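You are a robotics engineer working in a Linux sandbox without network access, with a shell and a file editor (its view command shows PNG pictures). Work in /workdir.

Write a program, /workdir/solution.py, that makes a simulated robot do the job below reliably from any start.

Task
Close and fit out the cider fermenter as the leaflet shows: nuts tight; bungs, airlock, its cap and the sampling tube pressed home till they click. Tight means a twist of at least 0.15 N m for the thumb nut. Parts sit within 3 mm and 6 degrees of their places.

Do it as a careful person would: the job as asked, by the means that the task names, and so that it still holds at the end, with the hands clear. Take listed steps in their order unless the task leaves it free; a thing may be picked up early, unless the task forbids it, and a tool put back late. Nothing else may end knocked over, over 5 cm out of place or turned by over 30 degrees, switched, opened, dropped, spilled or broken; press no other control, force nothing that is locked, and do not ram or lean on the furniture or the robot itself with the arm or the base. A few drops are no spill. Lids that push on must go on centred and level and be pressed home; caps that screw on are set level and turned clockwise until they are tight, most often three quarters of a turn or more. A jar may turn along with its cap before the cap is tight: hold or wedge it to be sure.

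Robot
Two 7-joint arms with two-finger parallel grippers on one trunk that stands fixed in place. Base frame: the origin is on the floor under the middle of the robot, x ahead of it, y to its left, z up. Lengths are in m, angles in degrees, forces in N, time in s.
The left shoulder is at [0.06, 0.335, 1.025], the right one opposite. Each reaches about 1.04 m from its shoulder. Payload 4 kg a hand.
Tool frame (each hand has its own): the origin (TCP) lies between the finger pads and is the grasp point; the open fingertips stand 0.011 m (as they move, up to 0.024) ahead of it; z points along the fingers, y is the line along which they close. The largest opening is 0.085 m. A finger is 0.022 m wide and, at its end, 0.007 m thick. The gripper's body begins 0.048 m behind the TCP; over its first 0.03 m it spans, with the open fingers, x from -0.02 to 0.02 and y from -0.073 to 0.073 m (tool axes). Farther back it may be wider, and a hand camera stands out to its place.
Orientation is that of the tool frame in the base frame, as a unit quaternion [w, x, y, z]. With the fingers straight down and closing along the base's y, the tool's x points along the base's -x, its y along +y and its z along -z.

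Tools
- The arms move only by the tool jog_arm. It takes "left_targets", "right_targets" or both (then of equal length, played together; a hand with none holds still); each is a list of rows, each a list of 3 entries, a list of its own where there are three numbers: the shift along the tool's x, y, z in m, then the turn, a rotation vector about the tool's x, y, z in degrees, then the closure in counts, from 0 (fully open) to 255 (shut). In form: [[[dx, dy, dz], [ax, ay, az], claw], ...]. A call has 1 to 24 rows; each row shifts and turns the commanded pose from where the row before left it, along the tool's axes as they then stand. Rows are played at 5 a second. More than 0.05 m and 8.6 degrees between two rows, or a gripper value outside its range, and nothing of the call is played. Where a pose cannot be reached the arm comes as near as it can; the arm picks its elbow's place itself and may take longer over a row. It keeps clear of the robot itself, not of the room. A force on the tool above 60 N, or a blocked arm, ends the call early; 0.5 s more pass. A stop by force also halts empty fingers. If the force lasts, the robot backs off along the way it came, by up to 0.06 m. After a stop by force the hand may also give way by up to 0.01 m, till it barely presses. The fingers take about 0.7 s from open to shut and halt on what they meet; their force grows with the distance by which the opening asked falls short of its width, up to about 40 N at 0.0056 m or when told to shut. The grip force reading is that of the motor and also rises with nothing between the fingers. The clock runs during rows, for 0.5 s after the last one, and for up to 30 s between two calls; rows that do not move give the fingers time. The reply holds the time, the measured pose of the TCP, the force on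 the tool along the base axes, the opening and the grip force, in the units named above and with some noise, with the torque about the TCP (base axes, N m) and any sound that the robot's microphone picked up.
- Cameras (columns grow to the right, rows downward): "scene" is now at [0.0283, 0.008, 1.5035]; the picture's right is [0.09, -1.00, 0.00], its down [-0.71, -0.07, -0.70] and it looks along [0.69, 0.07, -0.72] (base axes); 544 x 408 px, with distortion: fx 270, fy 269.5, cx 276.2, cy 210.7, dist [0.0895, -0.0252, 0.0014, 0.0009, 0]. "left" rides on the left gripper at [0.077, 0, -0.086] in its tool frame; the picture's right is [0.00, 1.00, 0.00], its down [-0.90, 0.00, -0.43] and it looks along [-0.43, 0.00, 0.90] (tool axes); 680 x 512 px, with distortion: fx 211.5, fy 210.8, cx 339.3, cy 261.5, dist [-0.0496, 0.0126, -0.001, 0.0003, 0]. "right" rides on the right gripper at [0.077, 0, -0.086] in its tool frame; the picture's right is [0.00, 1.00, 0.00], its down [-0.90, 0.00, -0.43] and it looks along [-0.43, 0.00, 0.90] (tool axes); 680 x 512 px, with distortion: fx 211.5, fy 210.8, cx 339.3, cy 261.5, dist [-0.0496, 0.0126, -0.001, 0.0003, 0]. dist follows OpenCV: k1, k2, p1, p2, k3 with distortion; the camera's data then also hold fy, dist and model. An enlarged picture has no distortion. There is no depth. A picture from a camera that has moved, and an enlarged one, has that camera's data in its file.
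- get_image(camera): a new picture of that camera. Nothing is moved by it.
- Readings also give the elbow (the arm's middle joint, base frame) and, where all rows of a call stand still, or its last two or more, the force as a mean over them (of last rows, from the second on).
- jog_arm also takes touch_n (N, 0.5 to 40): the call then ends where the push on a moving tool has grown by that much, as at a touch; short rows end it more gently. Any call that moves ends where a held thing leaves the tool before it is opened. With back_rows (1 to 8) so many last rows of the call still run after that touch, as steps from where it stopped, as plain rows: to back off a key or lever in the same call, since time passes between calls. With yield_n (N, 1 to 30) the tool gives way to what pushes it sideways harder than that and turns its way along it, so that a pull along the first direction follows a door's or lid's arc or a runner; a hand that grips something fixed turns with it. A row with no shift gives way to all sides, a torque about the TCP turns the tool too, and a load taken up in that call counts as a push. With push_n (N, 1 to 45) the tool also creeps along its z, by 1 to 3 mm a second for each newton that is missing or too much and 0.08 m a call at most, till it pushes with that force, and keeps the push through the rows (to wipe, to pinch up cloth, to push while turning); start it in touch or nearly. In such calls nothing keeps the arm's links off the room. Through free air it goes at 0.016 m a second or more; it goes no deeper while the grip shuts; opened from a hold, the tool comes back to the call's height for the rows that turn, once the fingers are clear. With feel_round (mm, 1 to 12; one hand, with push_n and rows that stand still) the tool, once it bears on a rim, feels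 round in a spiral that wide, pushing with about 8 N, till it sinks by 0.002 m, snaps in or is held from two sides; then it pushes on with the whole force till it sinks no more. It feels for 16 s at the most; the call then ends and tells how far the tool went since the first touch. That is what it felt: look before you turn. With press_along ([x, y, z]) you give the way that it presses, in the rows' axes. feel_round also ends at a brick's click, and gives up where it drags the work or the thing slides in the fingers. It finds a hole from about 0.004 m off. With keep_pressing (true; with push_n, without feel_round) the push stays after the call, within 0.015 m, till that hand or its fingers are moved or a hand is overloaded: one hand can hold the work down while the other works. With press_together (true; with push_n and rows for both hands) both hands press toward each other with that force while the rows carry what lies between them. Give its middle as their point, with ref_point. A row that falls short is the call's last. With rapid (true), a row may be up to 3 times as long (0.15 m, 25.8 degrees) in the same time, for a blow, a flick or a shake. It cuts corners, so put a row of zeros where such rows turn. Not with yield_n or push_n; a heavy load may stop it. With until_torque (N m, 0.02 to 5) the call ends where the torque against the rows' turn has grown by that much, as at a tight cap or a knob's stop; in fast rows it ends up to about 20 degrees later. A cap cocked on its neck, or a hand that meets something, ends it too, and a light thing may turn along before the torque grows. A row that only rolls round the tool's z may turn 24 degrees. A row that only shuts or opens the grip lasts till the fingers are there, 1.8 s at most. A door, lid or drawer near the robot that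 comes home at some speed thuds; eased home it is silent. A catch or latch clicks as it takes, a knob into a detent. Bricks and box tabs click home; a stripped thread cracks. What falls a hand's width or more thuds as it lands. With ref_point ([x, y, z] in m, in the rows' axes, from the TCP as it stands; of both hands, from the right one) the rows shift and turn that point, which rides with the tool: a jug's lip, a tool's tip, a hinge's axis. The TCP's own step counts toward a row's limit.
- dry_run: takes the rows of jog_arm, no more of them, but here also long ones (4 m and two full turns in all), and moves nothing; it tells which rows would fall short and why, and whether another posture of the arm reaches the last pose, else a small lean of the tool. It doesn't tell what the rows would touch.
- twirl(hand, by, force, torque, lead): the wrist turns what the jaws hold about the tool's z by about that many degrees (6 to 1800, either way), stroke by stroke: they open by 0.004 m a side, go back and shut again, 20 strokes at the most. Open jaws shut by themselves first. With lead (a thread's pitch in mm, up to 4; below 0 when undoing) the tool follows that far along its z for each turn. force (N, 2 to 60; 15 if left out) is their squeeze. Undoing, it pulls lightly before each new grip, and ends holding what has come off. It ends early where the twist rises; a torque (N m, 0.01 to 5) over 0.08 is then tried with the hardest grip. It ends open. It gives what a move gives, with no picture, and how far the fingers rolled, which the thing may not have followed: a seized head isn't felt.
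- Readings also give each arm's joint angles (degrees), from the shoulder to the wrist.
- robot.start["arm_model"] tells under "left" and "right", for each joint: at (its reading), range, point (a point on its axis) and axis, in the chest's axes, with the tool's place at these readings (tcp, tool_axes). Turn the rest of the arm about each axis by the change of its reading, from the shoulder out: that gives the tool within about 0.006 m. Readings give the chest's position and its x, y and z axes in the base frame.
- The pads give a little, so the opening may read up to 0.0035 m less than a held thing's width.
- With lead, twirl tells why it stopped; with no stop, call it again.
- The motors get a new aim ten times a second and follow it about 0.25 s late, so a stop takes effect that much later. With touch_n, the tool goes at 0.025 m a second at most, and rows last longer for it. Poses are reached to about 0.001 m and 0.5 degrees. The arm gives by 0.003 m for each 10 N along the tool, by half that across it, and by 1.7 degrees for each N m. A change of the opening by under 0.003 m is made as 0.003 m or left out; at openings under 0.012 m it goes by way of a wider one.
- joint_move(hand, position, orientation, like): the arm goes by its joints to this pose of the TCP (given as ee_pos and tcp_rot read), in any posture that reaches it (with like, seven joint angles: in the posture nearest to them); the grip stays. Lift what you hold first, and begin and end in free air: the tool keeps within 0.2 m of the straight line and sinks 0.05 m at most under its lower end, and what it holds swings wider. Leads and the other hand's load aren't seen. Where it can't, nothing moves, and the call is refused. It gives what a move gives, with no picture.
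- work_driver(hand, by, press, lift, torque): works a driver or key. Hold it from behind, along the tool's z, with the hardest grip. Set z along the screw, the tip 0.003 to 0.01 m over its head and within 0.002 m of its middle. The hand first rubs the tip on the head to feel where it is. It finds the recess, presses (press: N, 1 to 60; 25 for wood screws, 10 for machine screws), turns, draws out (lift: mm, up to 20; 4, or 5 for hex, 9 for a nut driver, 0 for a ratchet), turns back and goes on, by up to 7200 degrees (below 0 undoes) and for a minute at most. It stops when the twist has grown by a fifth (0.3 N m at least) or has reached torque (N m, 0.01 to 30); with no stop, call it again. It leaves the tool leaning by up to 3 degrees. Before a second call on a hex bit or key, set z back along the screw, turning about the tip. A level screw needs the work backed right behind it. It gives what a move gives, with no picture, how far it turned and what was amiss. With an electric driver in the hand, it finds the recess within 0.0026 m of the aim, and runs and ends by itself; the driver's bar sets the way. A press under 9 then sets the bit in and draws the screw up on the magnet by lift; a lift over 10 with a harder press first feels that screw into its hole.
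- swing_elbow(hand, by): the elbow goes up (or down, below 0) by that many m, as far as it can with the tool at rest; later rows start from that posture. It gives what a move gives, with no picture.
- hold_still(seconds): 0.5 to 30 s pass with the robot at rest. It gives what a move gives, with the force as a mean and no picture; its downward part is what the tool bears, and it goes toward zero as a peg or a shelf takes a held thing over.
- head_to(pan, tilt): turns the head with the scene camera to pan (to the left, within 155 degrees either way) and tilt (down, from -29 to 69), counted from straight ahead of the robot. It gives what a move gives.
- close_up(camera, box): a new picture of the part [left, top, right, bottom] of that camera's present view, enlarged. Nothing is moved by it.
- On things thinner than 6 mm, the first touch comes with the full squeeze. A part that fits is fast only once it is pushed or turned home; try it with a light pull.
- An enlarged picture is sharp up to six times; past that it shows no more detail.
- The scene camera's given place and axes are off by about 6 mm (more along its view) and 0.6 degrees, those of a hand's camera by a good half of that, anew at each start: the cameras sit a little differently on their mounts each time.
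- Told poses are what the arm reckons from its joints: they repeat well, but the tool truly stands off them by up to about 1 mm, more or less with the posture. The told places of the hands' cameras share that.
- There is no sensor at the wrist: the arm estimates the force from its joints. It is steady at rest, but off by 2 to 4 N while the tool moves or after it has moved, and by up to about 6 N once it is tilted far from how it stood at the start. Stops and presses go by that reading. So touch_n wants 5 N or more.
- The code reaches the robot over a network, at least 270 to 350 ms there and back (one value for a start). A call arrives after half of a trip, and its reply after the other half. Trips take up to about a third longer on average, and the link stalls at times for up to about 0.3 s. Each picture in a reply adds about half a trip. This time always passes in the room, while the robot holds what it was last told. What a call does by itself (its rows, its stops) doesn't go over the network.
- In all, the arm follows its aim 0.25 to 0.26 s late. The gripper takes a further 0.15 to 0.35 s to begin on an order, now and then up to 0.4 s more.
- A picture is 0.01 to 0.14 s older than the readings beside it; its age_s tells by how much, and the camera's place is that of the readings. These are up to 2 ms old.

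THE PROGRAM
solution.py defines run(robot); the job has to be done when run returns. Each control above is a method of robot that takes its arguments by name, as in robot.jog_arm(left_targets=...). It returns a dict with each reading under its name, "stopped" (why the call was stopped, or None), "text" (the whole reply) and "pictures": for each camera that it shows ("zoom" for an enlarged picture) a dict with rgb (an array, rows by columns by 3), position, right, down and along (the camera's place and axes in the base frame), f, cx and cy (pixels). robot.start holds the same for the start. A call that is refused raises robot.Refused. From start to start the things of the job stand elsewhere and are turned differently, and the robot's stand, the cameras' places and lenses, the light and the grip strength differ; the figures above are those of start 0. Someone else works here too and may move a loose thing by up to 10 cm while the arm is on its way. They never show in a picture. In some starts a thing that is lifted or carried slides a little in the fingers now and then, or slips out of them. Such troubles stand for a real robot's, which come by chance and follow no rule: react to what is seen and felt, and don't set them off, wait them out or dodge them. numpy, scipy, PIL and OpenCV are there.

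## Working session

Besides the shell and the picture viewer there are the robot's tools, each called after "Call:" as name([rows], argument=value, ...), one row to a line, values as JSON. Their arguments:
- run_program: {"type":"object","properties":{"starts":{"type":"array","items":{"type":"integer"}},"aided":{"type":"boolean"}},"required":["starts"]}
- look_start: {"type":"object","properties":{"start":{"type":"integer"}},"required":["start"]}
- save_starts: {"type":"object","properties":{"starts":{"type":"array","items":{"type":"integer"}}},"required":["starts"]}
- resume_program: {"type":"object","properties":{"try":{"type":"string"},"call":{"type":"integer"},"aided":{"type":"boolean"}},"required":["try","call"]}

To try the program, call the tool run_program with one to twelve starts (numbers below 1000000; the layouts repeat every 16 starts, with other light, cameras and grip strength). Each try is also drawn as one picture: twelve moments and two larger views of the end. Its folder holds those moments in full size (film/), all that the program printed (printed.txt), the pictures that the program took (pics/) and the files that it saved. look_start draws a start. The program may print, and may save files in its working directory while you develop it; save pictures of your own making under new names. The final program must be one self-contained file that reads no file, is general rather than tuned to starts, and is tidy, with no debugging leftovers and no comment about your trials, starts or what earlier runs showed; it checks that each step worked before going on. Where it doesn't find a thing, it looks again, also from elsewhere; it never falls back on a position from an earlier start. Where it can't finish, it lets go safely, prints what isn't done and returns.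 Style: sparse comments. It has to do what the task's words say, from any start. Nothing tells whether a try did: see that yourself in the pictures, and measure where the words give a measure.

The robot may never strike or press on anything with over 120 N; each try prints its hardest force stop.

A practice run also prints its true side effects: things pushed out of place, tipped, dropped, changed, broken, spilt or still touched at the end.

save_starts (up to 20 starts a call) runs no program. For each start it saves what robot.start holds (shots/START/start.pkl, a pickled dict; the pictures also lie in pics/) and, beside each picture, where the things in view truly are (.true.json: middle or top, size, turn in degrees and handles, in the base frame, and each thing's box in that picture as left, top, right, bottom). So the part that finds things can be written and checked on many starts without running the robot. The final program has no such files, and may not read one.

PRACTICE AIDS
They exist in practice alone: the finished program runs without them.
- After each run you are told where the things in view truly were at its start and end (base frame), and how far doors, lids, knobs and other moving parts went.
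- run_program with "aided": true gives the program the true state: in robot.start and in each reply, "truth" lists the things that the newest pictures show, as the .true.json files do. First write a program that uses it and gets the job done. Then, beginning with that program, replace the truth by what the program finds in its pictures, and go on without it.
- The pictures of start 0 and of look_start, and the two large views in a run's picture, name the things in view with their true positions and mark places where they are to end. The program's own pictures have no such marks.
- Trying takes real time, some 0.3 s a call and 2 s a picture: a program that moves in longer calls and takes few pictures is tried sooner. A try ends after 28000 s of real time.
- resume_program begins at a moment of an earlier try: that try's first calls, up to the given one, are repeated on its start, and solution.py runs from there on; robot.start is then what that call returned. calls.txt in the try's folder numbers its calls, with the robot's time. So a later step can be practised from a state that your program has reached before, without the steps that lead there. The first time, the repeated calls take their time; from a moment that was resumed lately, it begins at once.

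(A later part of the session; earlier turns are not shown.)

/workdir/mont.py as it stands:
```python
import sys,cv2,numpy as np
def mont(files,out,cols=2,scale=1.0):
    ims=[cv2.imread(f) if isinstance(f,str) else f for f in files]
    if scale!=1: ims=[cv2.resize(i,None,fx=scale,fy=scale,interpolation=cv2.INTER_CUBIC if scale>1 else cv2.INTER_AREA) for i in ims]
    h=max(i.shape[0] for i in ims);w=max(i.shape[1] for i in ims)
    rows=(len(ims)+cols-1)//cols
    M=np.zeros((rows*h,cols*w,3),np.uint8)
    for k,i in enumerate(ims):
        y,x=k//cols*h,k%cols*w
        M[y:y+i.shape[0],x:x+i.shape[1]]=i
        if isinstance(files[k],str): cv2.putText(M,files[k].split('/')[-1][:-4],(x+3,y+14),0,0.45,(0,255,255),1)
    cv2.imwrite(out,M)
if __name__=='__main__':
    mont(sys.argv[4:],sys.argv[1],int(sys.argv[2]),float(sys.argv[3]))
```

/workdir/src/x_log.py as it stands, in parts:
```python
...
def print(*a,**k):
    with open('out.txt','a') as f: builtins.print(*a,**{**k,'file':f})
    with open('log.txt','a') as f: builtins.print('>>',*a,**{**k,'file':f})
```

View /tmp/b239.png

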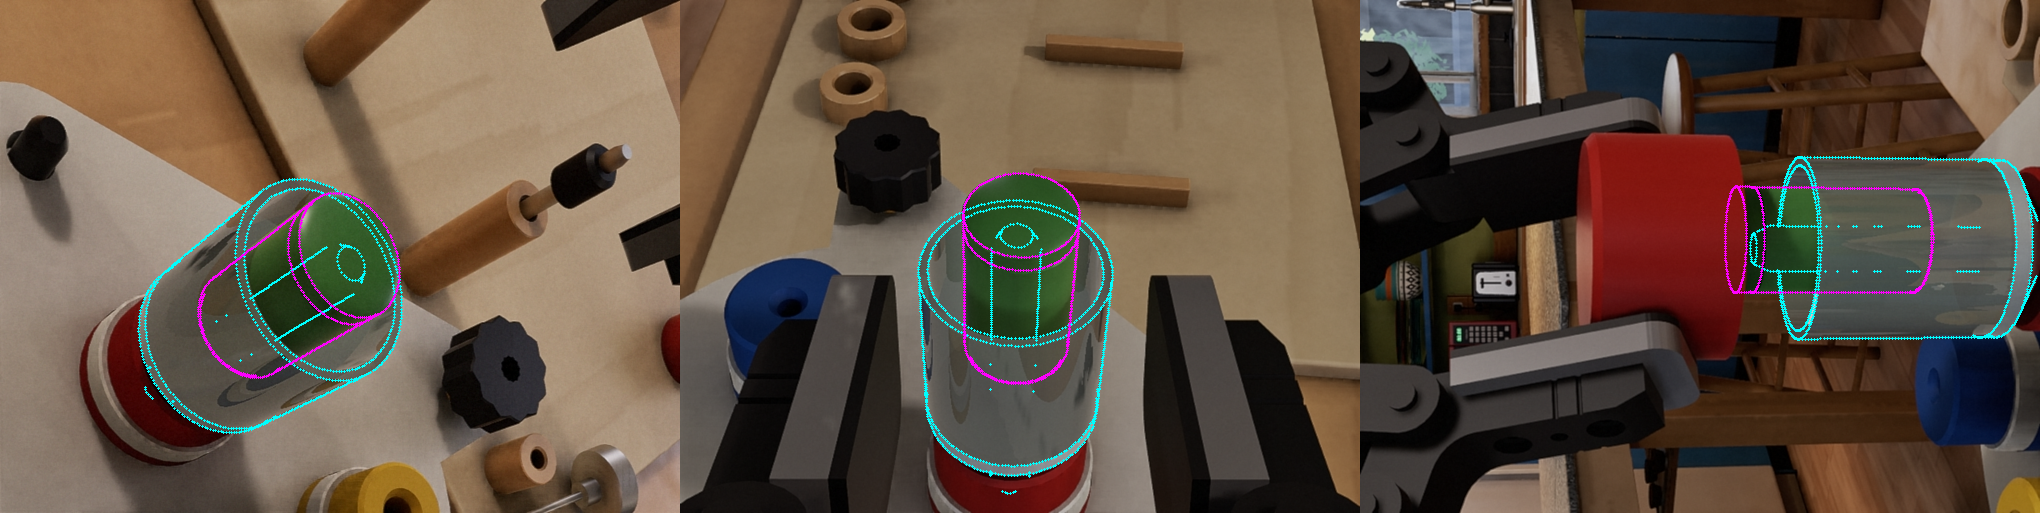

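```bash
cd /workdir && P=runs/041_start226/pics; python3 - <<'EOF'
import re,glob,os
def picmap(R):
    calls=[l.split() for l in open(R+'/calls.txt') if re.match(r'\d+ ',l)]
    cu=[c for c in calls if c[-1]=='close_up']
    z=sorted(glob.glob(R+'/pics/*_zoom.png'),key=lambda f:int(os.path.basename(f).split('_')[0]))
    return cu,z
for R,a,b in (('runs/041_start226',195,265),):
    cu,z=picmap(R); print(len(cu),len(z))
    fs=[f for c,f in zip(cu,z) if a<=int(c[0])<=b]
    print([(c[0],os.path.basename(f)) for c,f in zip(cu,z) if a<=int(c[0])<=b])
    os.system('python3 mont.py /tmp/m226.png 6 0.33 '+' '.join(fs))
R='runs/042_start238'; cu,z=picmap(R); print(len(cu),len(z))
tw=[l for l in open(R+'/calls.txt') if 'twirl' in l]; print(tw[:2])
first=int(tw[0].split()[0])
fs=[f for c,f in zip(cu,z) if int(c[0])<first][-42:]
os.system('python3 mont.py /tmp/m238.png 7 0.3 '+' '.join(fs))
EOF
sed -n 2529,2549p solution.py; grep -n "NUT_TORQUE" solution.py | head -2; grep -n "met something" -B12 -A3 solution.py
```

```text
238 238
[('196', '230_zoom.png'), ('198', '232_zoom.png'), ('199', '233_zoom.png'), ('202', '236_zoom.png'), ('203', '237_zoom.png'), ('207', '243_zoom.png'), ('208', '244_zoom.png'), ('211', '247_zoom.png'), ('215', '251_zoom.png'), ('217', '253_zoom.png'), ('220', '257_zoom.png'), ('222', '259_zoom.png'), ('225', '263_zoom.png'), ('229', '267_zoom.png'), ('232', '270_zoom.png'), ('238', '277_zoom.png'), ('248', '288_zoom.png'), ('250', '290_zoom.png'), ('252', '292_zoom.png'), ('253', '293_zoom.png'), ('257', '297_zoom.png'), ('258', '298_zoom.png'), ('264', '304_zoom.png')]
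221 221
['242 628.5 s twirl\n', '243 702.3 s twirl\n']
    def screw(self, hand, name):
        """Turns a nut that sits on its stud till it is tight."""
        if hand is None or angle(self.tool(hand)[:3, 2], -UP) > 6:
            if hand:
                self.release(hand)
            hand, tool, joints = self.upright_grips(name)
            self.seize(hand, self.things[name], inv(self.things[name].T) @ tool, 0.027, joints)
        self.release(hand, 0)
        self.claims[hand] = [self.joints(hand) * (1, 1, 1, 1, 1, 1, 0) + (0, 0, 0, 0, 0, 0, q) for q in range(-150, 151, 60)]
        self.make_way(OTHER[hand])
        rolled = 0
        while rolled < 3600:
            reply = self.call("twirl", hand=hand, by=1800, force=20, torque=NUT_TORQUE, lead=1.0)
            self.aims[hand] = self.tool(hand)
            rolled += max(abs(reply.get("fingers rolled", 600)), 400)
            if "stopped" in reply["text"]:
                break
        self.claims[hand] = []
        self.let_go(hand, 0.035)
        return "rose to the torque" in reply["text"]

2318:NUT_TORQUE = 0.25
2541:            reply = self.call("twirl", hand=hand, by=1800, force=20, torque=NUT_TORQUE, lead=1.0)
1293-        half = (start + goal) / 2
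1294-        try:
1295-            stopped = self.swing(hand, T, goal)["stopped"]
1296-        except Refusal:
1297-            if np.abs(goal - half).max() < 8:
1298-                raise
1299-            self.stride(hand, self.arms[hand].forward(half)[0], half)
1300-            return self.stride(hand, T, goal)
1301-        if stopped and re.search("force|blocked", stopped):
1302-            with suppress(Refusal):
1303-                self.swing(hand, before, start)
1304-            self.disturbed = True
1305:            raise JarLost(f"the {hand} arm met something on its way")
1306-        if stopped:
1307-            raise Trouble(f"the {hand} arm was stopped on its way: {stopped}")
1308-
--
2023-            fit = max((Fit(shape, shifted(thing.T, shift), [view], ties, slack=0.2) for shift in shifts), key=lambda f: f.share)
2024-            if fit.share < (0.55 if agreement(view, shape, fit.T[None], 0.002, True)[1] < 0.1 else 0.3):
2025-                self.draw_back(hand, 0.03)
2026-                raise Trouble(f"the {name} is not where it was")
2027-            moved, thing.T = norm(apply(fit.T, G[:3, 3]) - apply(thing.T, G[:3, 3])), fit.T
2028-            if moved < 0.002:
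2029-                break
2030-        self.settle(hand, self.behind(hand, thing.T @ G, 0.025))
2031-        self.slide(hand, thing.T @ G, step=0.003, touch_n=7)
2032-        if norm(self.tool(hand)[:3, 3] - apply(thing.T, G[:3, 3])) > 0.003:
2033-            self.draw_back(hand, 0.05)
2034-            self.disturbed |= name in self.things and name not in self.fitted
2035:            raise Trouble(f"the fingers met something on their way to the {name}")
2036-
2037-    def seize(self, hand, thing, G, width, joints):
2038-        self.tried.append(thing.T @ G)
```

View /tmp/m226.png

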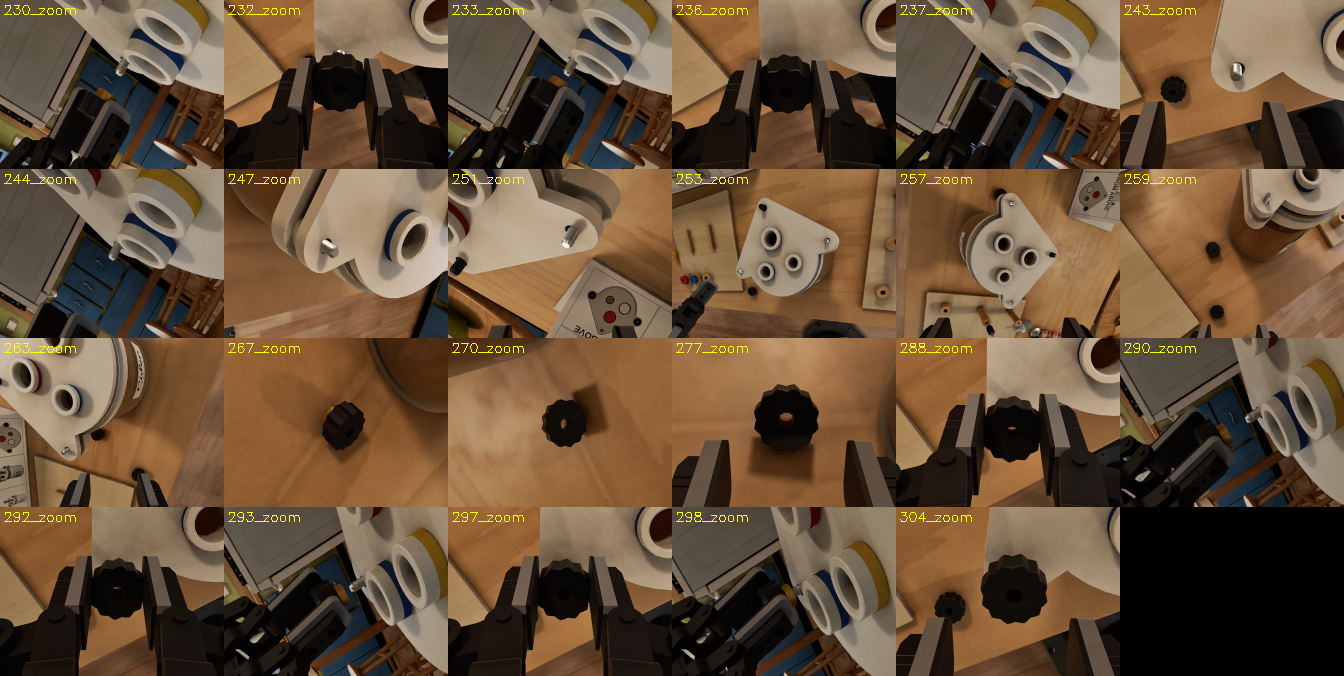

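View /tmp/m238.png

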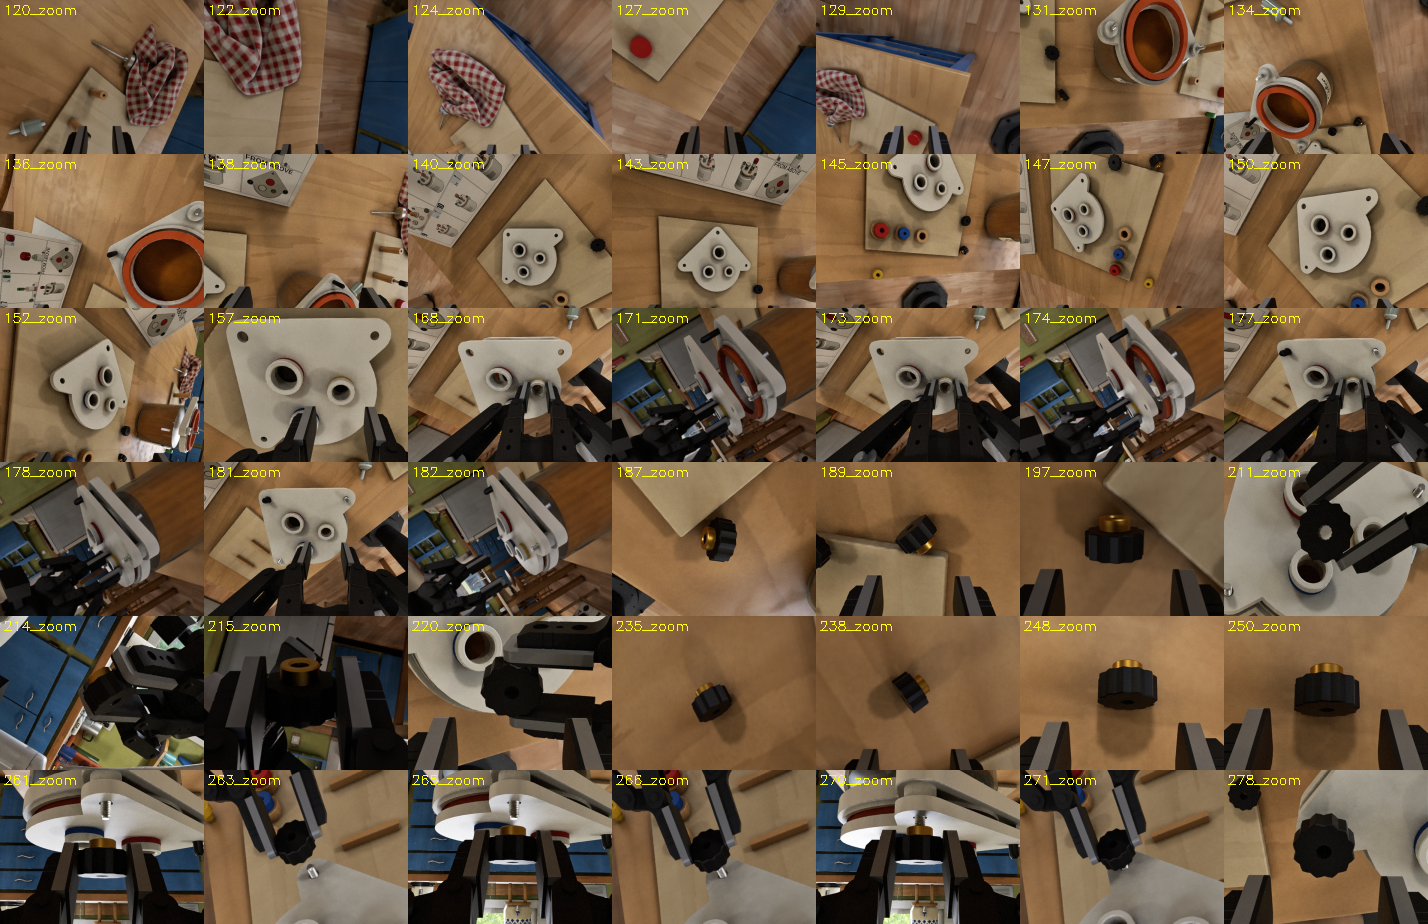

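```bash
cd /workdir && P=runs/041_start226/pics; ls $P | grep png | awk -F_ '$1>=205 && $1<=231' | tr '\n' ' '; python3 mont.py /tmp/m226b.png 3 0.75 $(for n in 228 230 232 233 236 237 292 293 298; do echo $P/${n}_zoom.png; done); sed -n 2373,2466p solution.py
```

```text
206_zoom.png 207_zoom.png 211_zoom.png 213_zoom.png 217_zoom.png 228_zoom.png 230_zoom.png     def is_in(self, name):
        """Whether a part is in its place as far as it goes without pressing or screwing."""
        fitting, (aside, above, tilt) = self.fittings[name], self.offset(name)
        depth = fitting.rest + 0.35 * (fitting.entry - fitting.rest) if fitting.rest else fitting.drop + 0.002
        return above < depth and aside < 0.002 + 0.05 * fitting.entry and tilt < 6

    def way_home(self, hand):
        """Cost, tool pose and posture that put the load in its place as it is held."""
        load = self.held[hand]
        grips = Grips(inv(load.T)[None], np.array([self.widths[hand]]), np.zeros(1), np.zeros(1, int))
        return self.at_home(hand, load.name, grips).best(0, 0.5)

    def bring(self, hand):
        """Carries the load to just above its place."""
        load = self.held[hand]
        cost, tool, joints = self.way_home(hand)
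        if cost == np.inf:
            raise Trouble(f"the {load.name} cannot be put in as it is held")
        over = shifted(tool, UP * (self.fittings[load.name].entry + 0.012))
        starts = np.array([shifted(backed(over, b), UP * h) for b, h in ((0, 0.03), (0.02, 0.02), (0.03, 0.04), (0.05, 0.06))])
        self.claims[hand] = list(self.arms[hand].solve(np.array([tool, over, backed(tool, 0.05)]), joints)[0])
        self.make_way(OTHER[hand])
        self.stand_off(hand, starts, joints)
        self.check_load(hand)
        self.settle(hand, over)

    def make_way(self, hand):
        if self.room_for(hand)(self.joints(hand)[None])[0] < self.MARGIN:
            claims, self.claims[OTHER[hand]] = self.claims[OTHER[hand]], []
            self.park(hand)
            self.claims[OTHER[hand]] = claims

    def sights(self, name, height):
        """The middle and the size of what has to be seen of a part at that height above its place."""
        shape, home = self.shapes[name], self.home(name)
        points = np.vstack([apply(shifted(home, UP * height), shape.skin(0.004)), apply(home, UP * self.fittings[name].entry)])
        middle = (points.min(0) + points.max(0)) / 2
        return middle, max(norm(points - middle).max() + 0.015, 0.04)

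    def measure(self, hand, views, known=True, older=()):
        """Finds the load and its place in the same views; returns how far its foot was off and how unsure that still is."""
        self.check_load(hand)
        load, before, place = self.held[hand], self.held[hand].T, self.register(views)
        if load.name in NUTS:
            self.find_studs(views)
        fit = self.gauge(hand, [*views, *older], 0 if known else place.shifts[0], known)
        lever = np.hstack([np.eye(3), np.cross(fit.T[:3, :3] @ -load.shape.middle, np.eye(3))])[:2]
        unsure = np.sqrt(np.linalg.eigvalsh(lever @ fit.spread @ lever.T).max())
        change = inv(before) @ load.T
        return norm(change[:2, 3]) + 0.02 * norm(rotvec(change[:3, :3])), unsure

    def line_up(self, hand, used):
        """Looks at the load and its place, from other sides than those used before, till the one hangs right above the other."""
        load, watcher = self.held[hand], OTHER[hand]
        entry = self.fittings[load.name].entry
        target, spread = self.sights(load.name, entry + 0.01)
        near, older, move = max(0.17, 2.1 * spread), [], True
        self.open_to(watcher, MAX_GAP)
        for turn in range(5):
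            views = self.pictures([hand], target, spread)
            if move:
                thing, unlike = Thing(load.name, load.shape, self.tool(hand) @ load.T), older or views + used
                distances = [near, near + 0.05, near + 0.11]
                views.append(self.watch(watcher, thing, (45, 58, 70, 80), distances, spread, unlike, target))
            else:
                views.append(self.picture(watcher, target, spread))
            change, unsure = self.measure(hand, views, not move, older)
            self.settle(hand, self.aim(hand, entry + 0.005))
            move = turn == 1 and (unsure > 0.0004 or entry > 0.05 or bool(used))
            if move:
                older = views[-1:]
            elif turn and change < 0.0007:
                break
        return older + views[-1:]

    def glance(self, hand):
        with suppress(Trouble):
            self.measure(hand, self.pictures((hand, OTHER[hand]), *self.sights(self.held[hand].name, self.height(hand))))
        self.check_load(hand)

    def lower(self, hand, feel):
        """Lowers the load till it is in its place; where it bears on an edge it may give way to the side, or feel round."""
        fitting = self.fittings[self.held[hand].name]
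        for _ in range(3):
            before = self.height(hand)
            self.slide(hand, self.aim(hand, fitting.drop or -0.002), step=0.0015, touch_n=6)
            self.check_load(hand)
            if self.height(hand) < fitting.drop + fitting.rest + 0.001:
                return
            if self.height(hand) > before - 0.001:
                break
        self.bear_down(hand, 8, **{"feel_round": 4} if feel else {"yield_n": 1})
        self.bear_down(hand, 1.5, yield_n=2)
```

View /tmp/m226b.png

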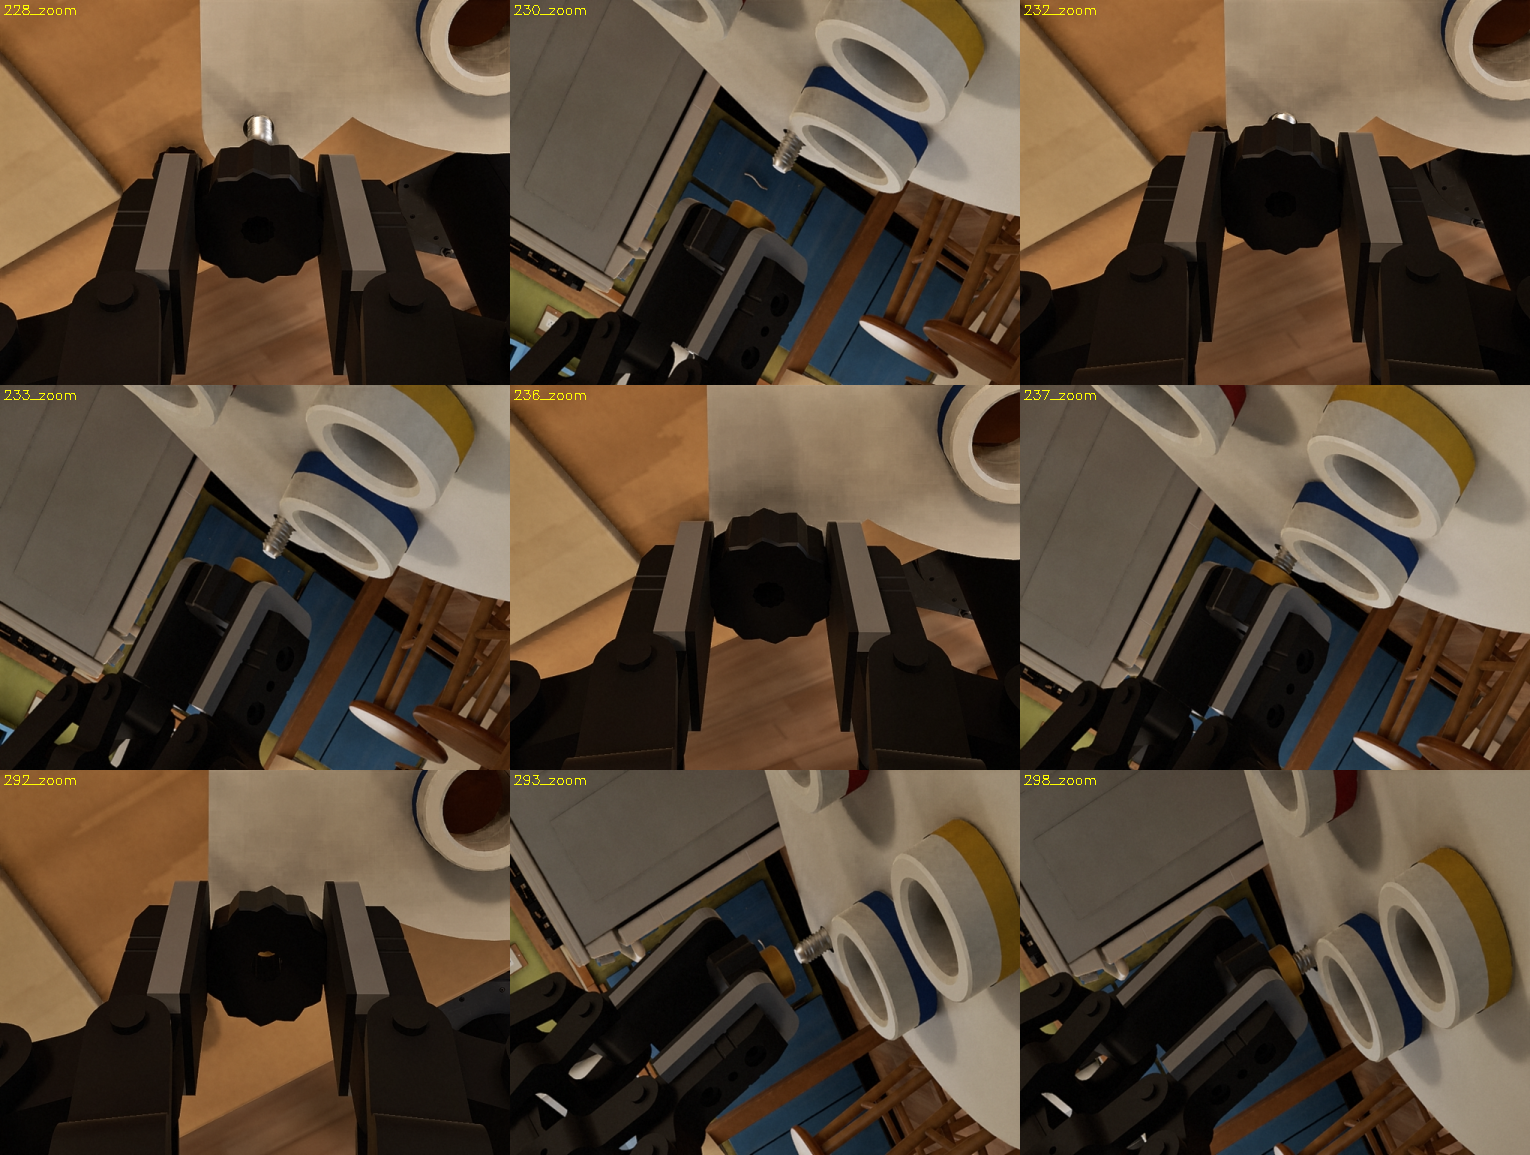

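```bash
cd /workdir && cmp solution.py bak/final_041.py && cmp solution.py runs/042_start239/solution.py && cmp solution.py runs/041_start224/solution.py && echo same; grep -n "^import\|^from" solution.py; grep -nE "open\(|pickle|imwrite|imread|truth|DBG|TODO|np\.(save|load)" solution.py; grep -n "#" solution.py | head -40; for d in runs/041_start* runs/042_start*; do echo "$d $(tail -1 $d/printed.txt) | troubles $(grep -c Trouble $d/printed.txt)"; done
```

```text
same
2:import copy
3:import re
4:from contextlib import suppress
5:from itertools import product
7:import numpy as np
8:import cv2
9:from scipy import ndimage
10:from scipy.sparse.csgraph import dijkstra
11:from scipy.spatial import cKDTree
12:from scipy.spatial.distance import cdist
13:from scipy.spatial.transform import Rotation
40:# ---------------------------------------------------------------- geometry
116:# ---------------------------------------------------------------- arms
198:# ---------------------------------------------------------------- shapes (given in mm, kept in m)
425:# ---------------------------------------------------------------- the things of the job
545:# ---------------------------------------------------------------- fitting shapes to pictures
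547:# Ranges of log(red / green), log(green / blue) and log brightness, all against white.
827:# ---------------------------------------------------------------- finding shapes in pictures
990:# ---------------------------------------------------------------- the robot
1169:# ---------------------------------------------------------------- getting about
1375:# ---------------------------------------------------------------- choosing grips
1514:# ---------------------------------------------------------------- knowing where things are
1889:# ---------------------------------------------------------------- taking things
2316:# ---------------------------------------------------------------- putting things in their places
2597:# ---------------------------------------------------------------- the job
runs/041_start224 The fermenter is closed and fitted out. | troubles 0
runs/041_start225 The fermenter is closed and fitted out. | troubles 0
runs/041_start226 The fermenter is closed and fitted out. | troubles 3
runs/041_start227 The fermenter is closed and fitted out. | troubles 0
runs/041_start228 The fermenter is closed and fitted out. | troubles 2
runs/041_start229 The fermenter is closed and fitted out. | troubles 0
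runs/041_start230 The fermenter is closed and fitted out. | troubles 0
runs/041_start231 The fermenter is closed and fitted out. | troubles 2
runs/042_start232 The fermenter is closed and fitted out. | troubles 0
runs/042_start233 The fermenter is closed and fitted out. | troubles 0
runs/042_start234 The fermenter is closed and fitted out. | troubles 1
runs/042_start235 The fermenter is closed and fitted out. | troubles 1
runs/042_start236 The fermenter is closed and fitted out. | troubles 0
runs/042_start237 The fermenter is closed and fitted out. | troubles 2
runs/042_start238 The fermenter is closed and fitted out. | troubles 2
runs/042_start239 The fermenter is closed and fitted out. | troubles 0
```

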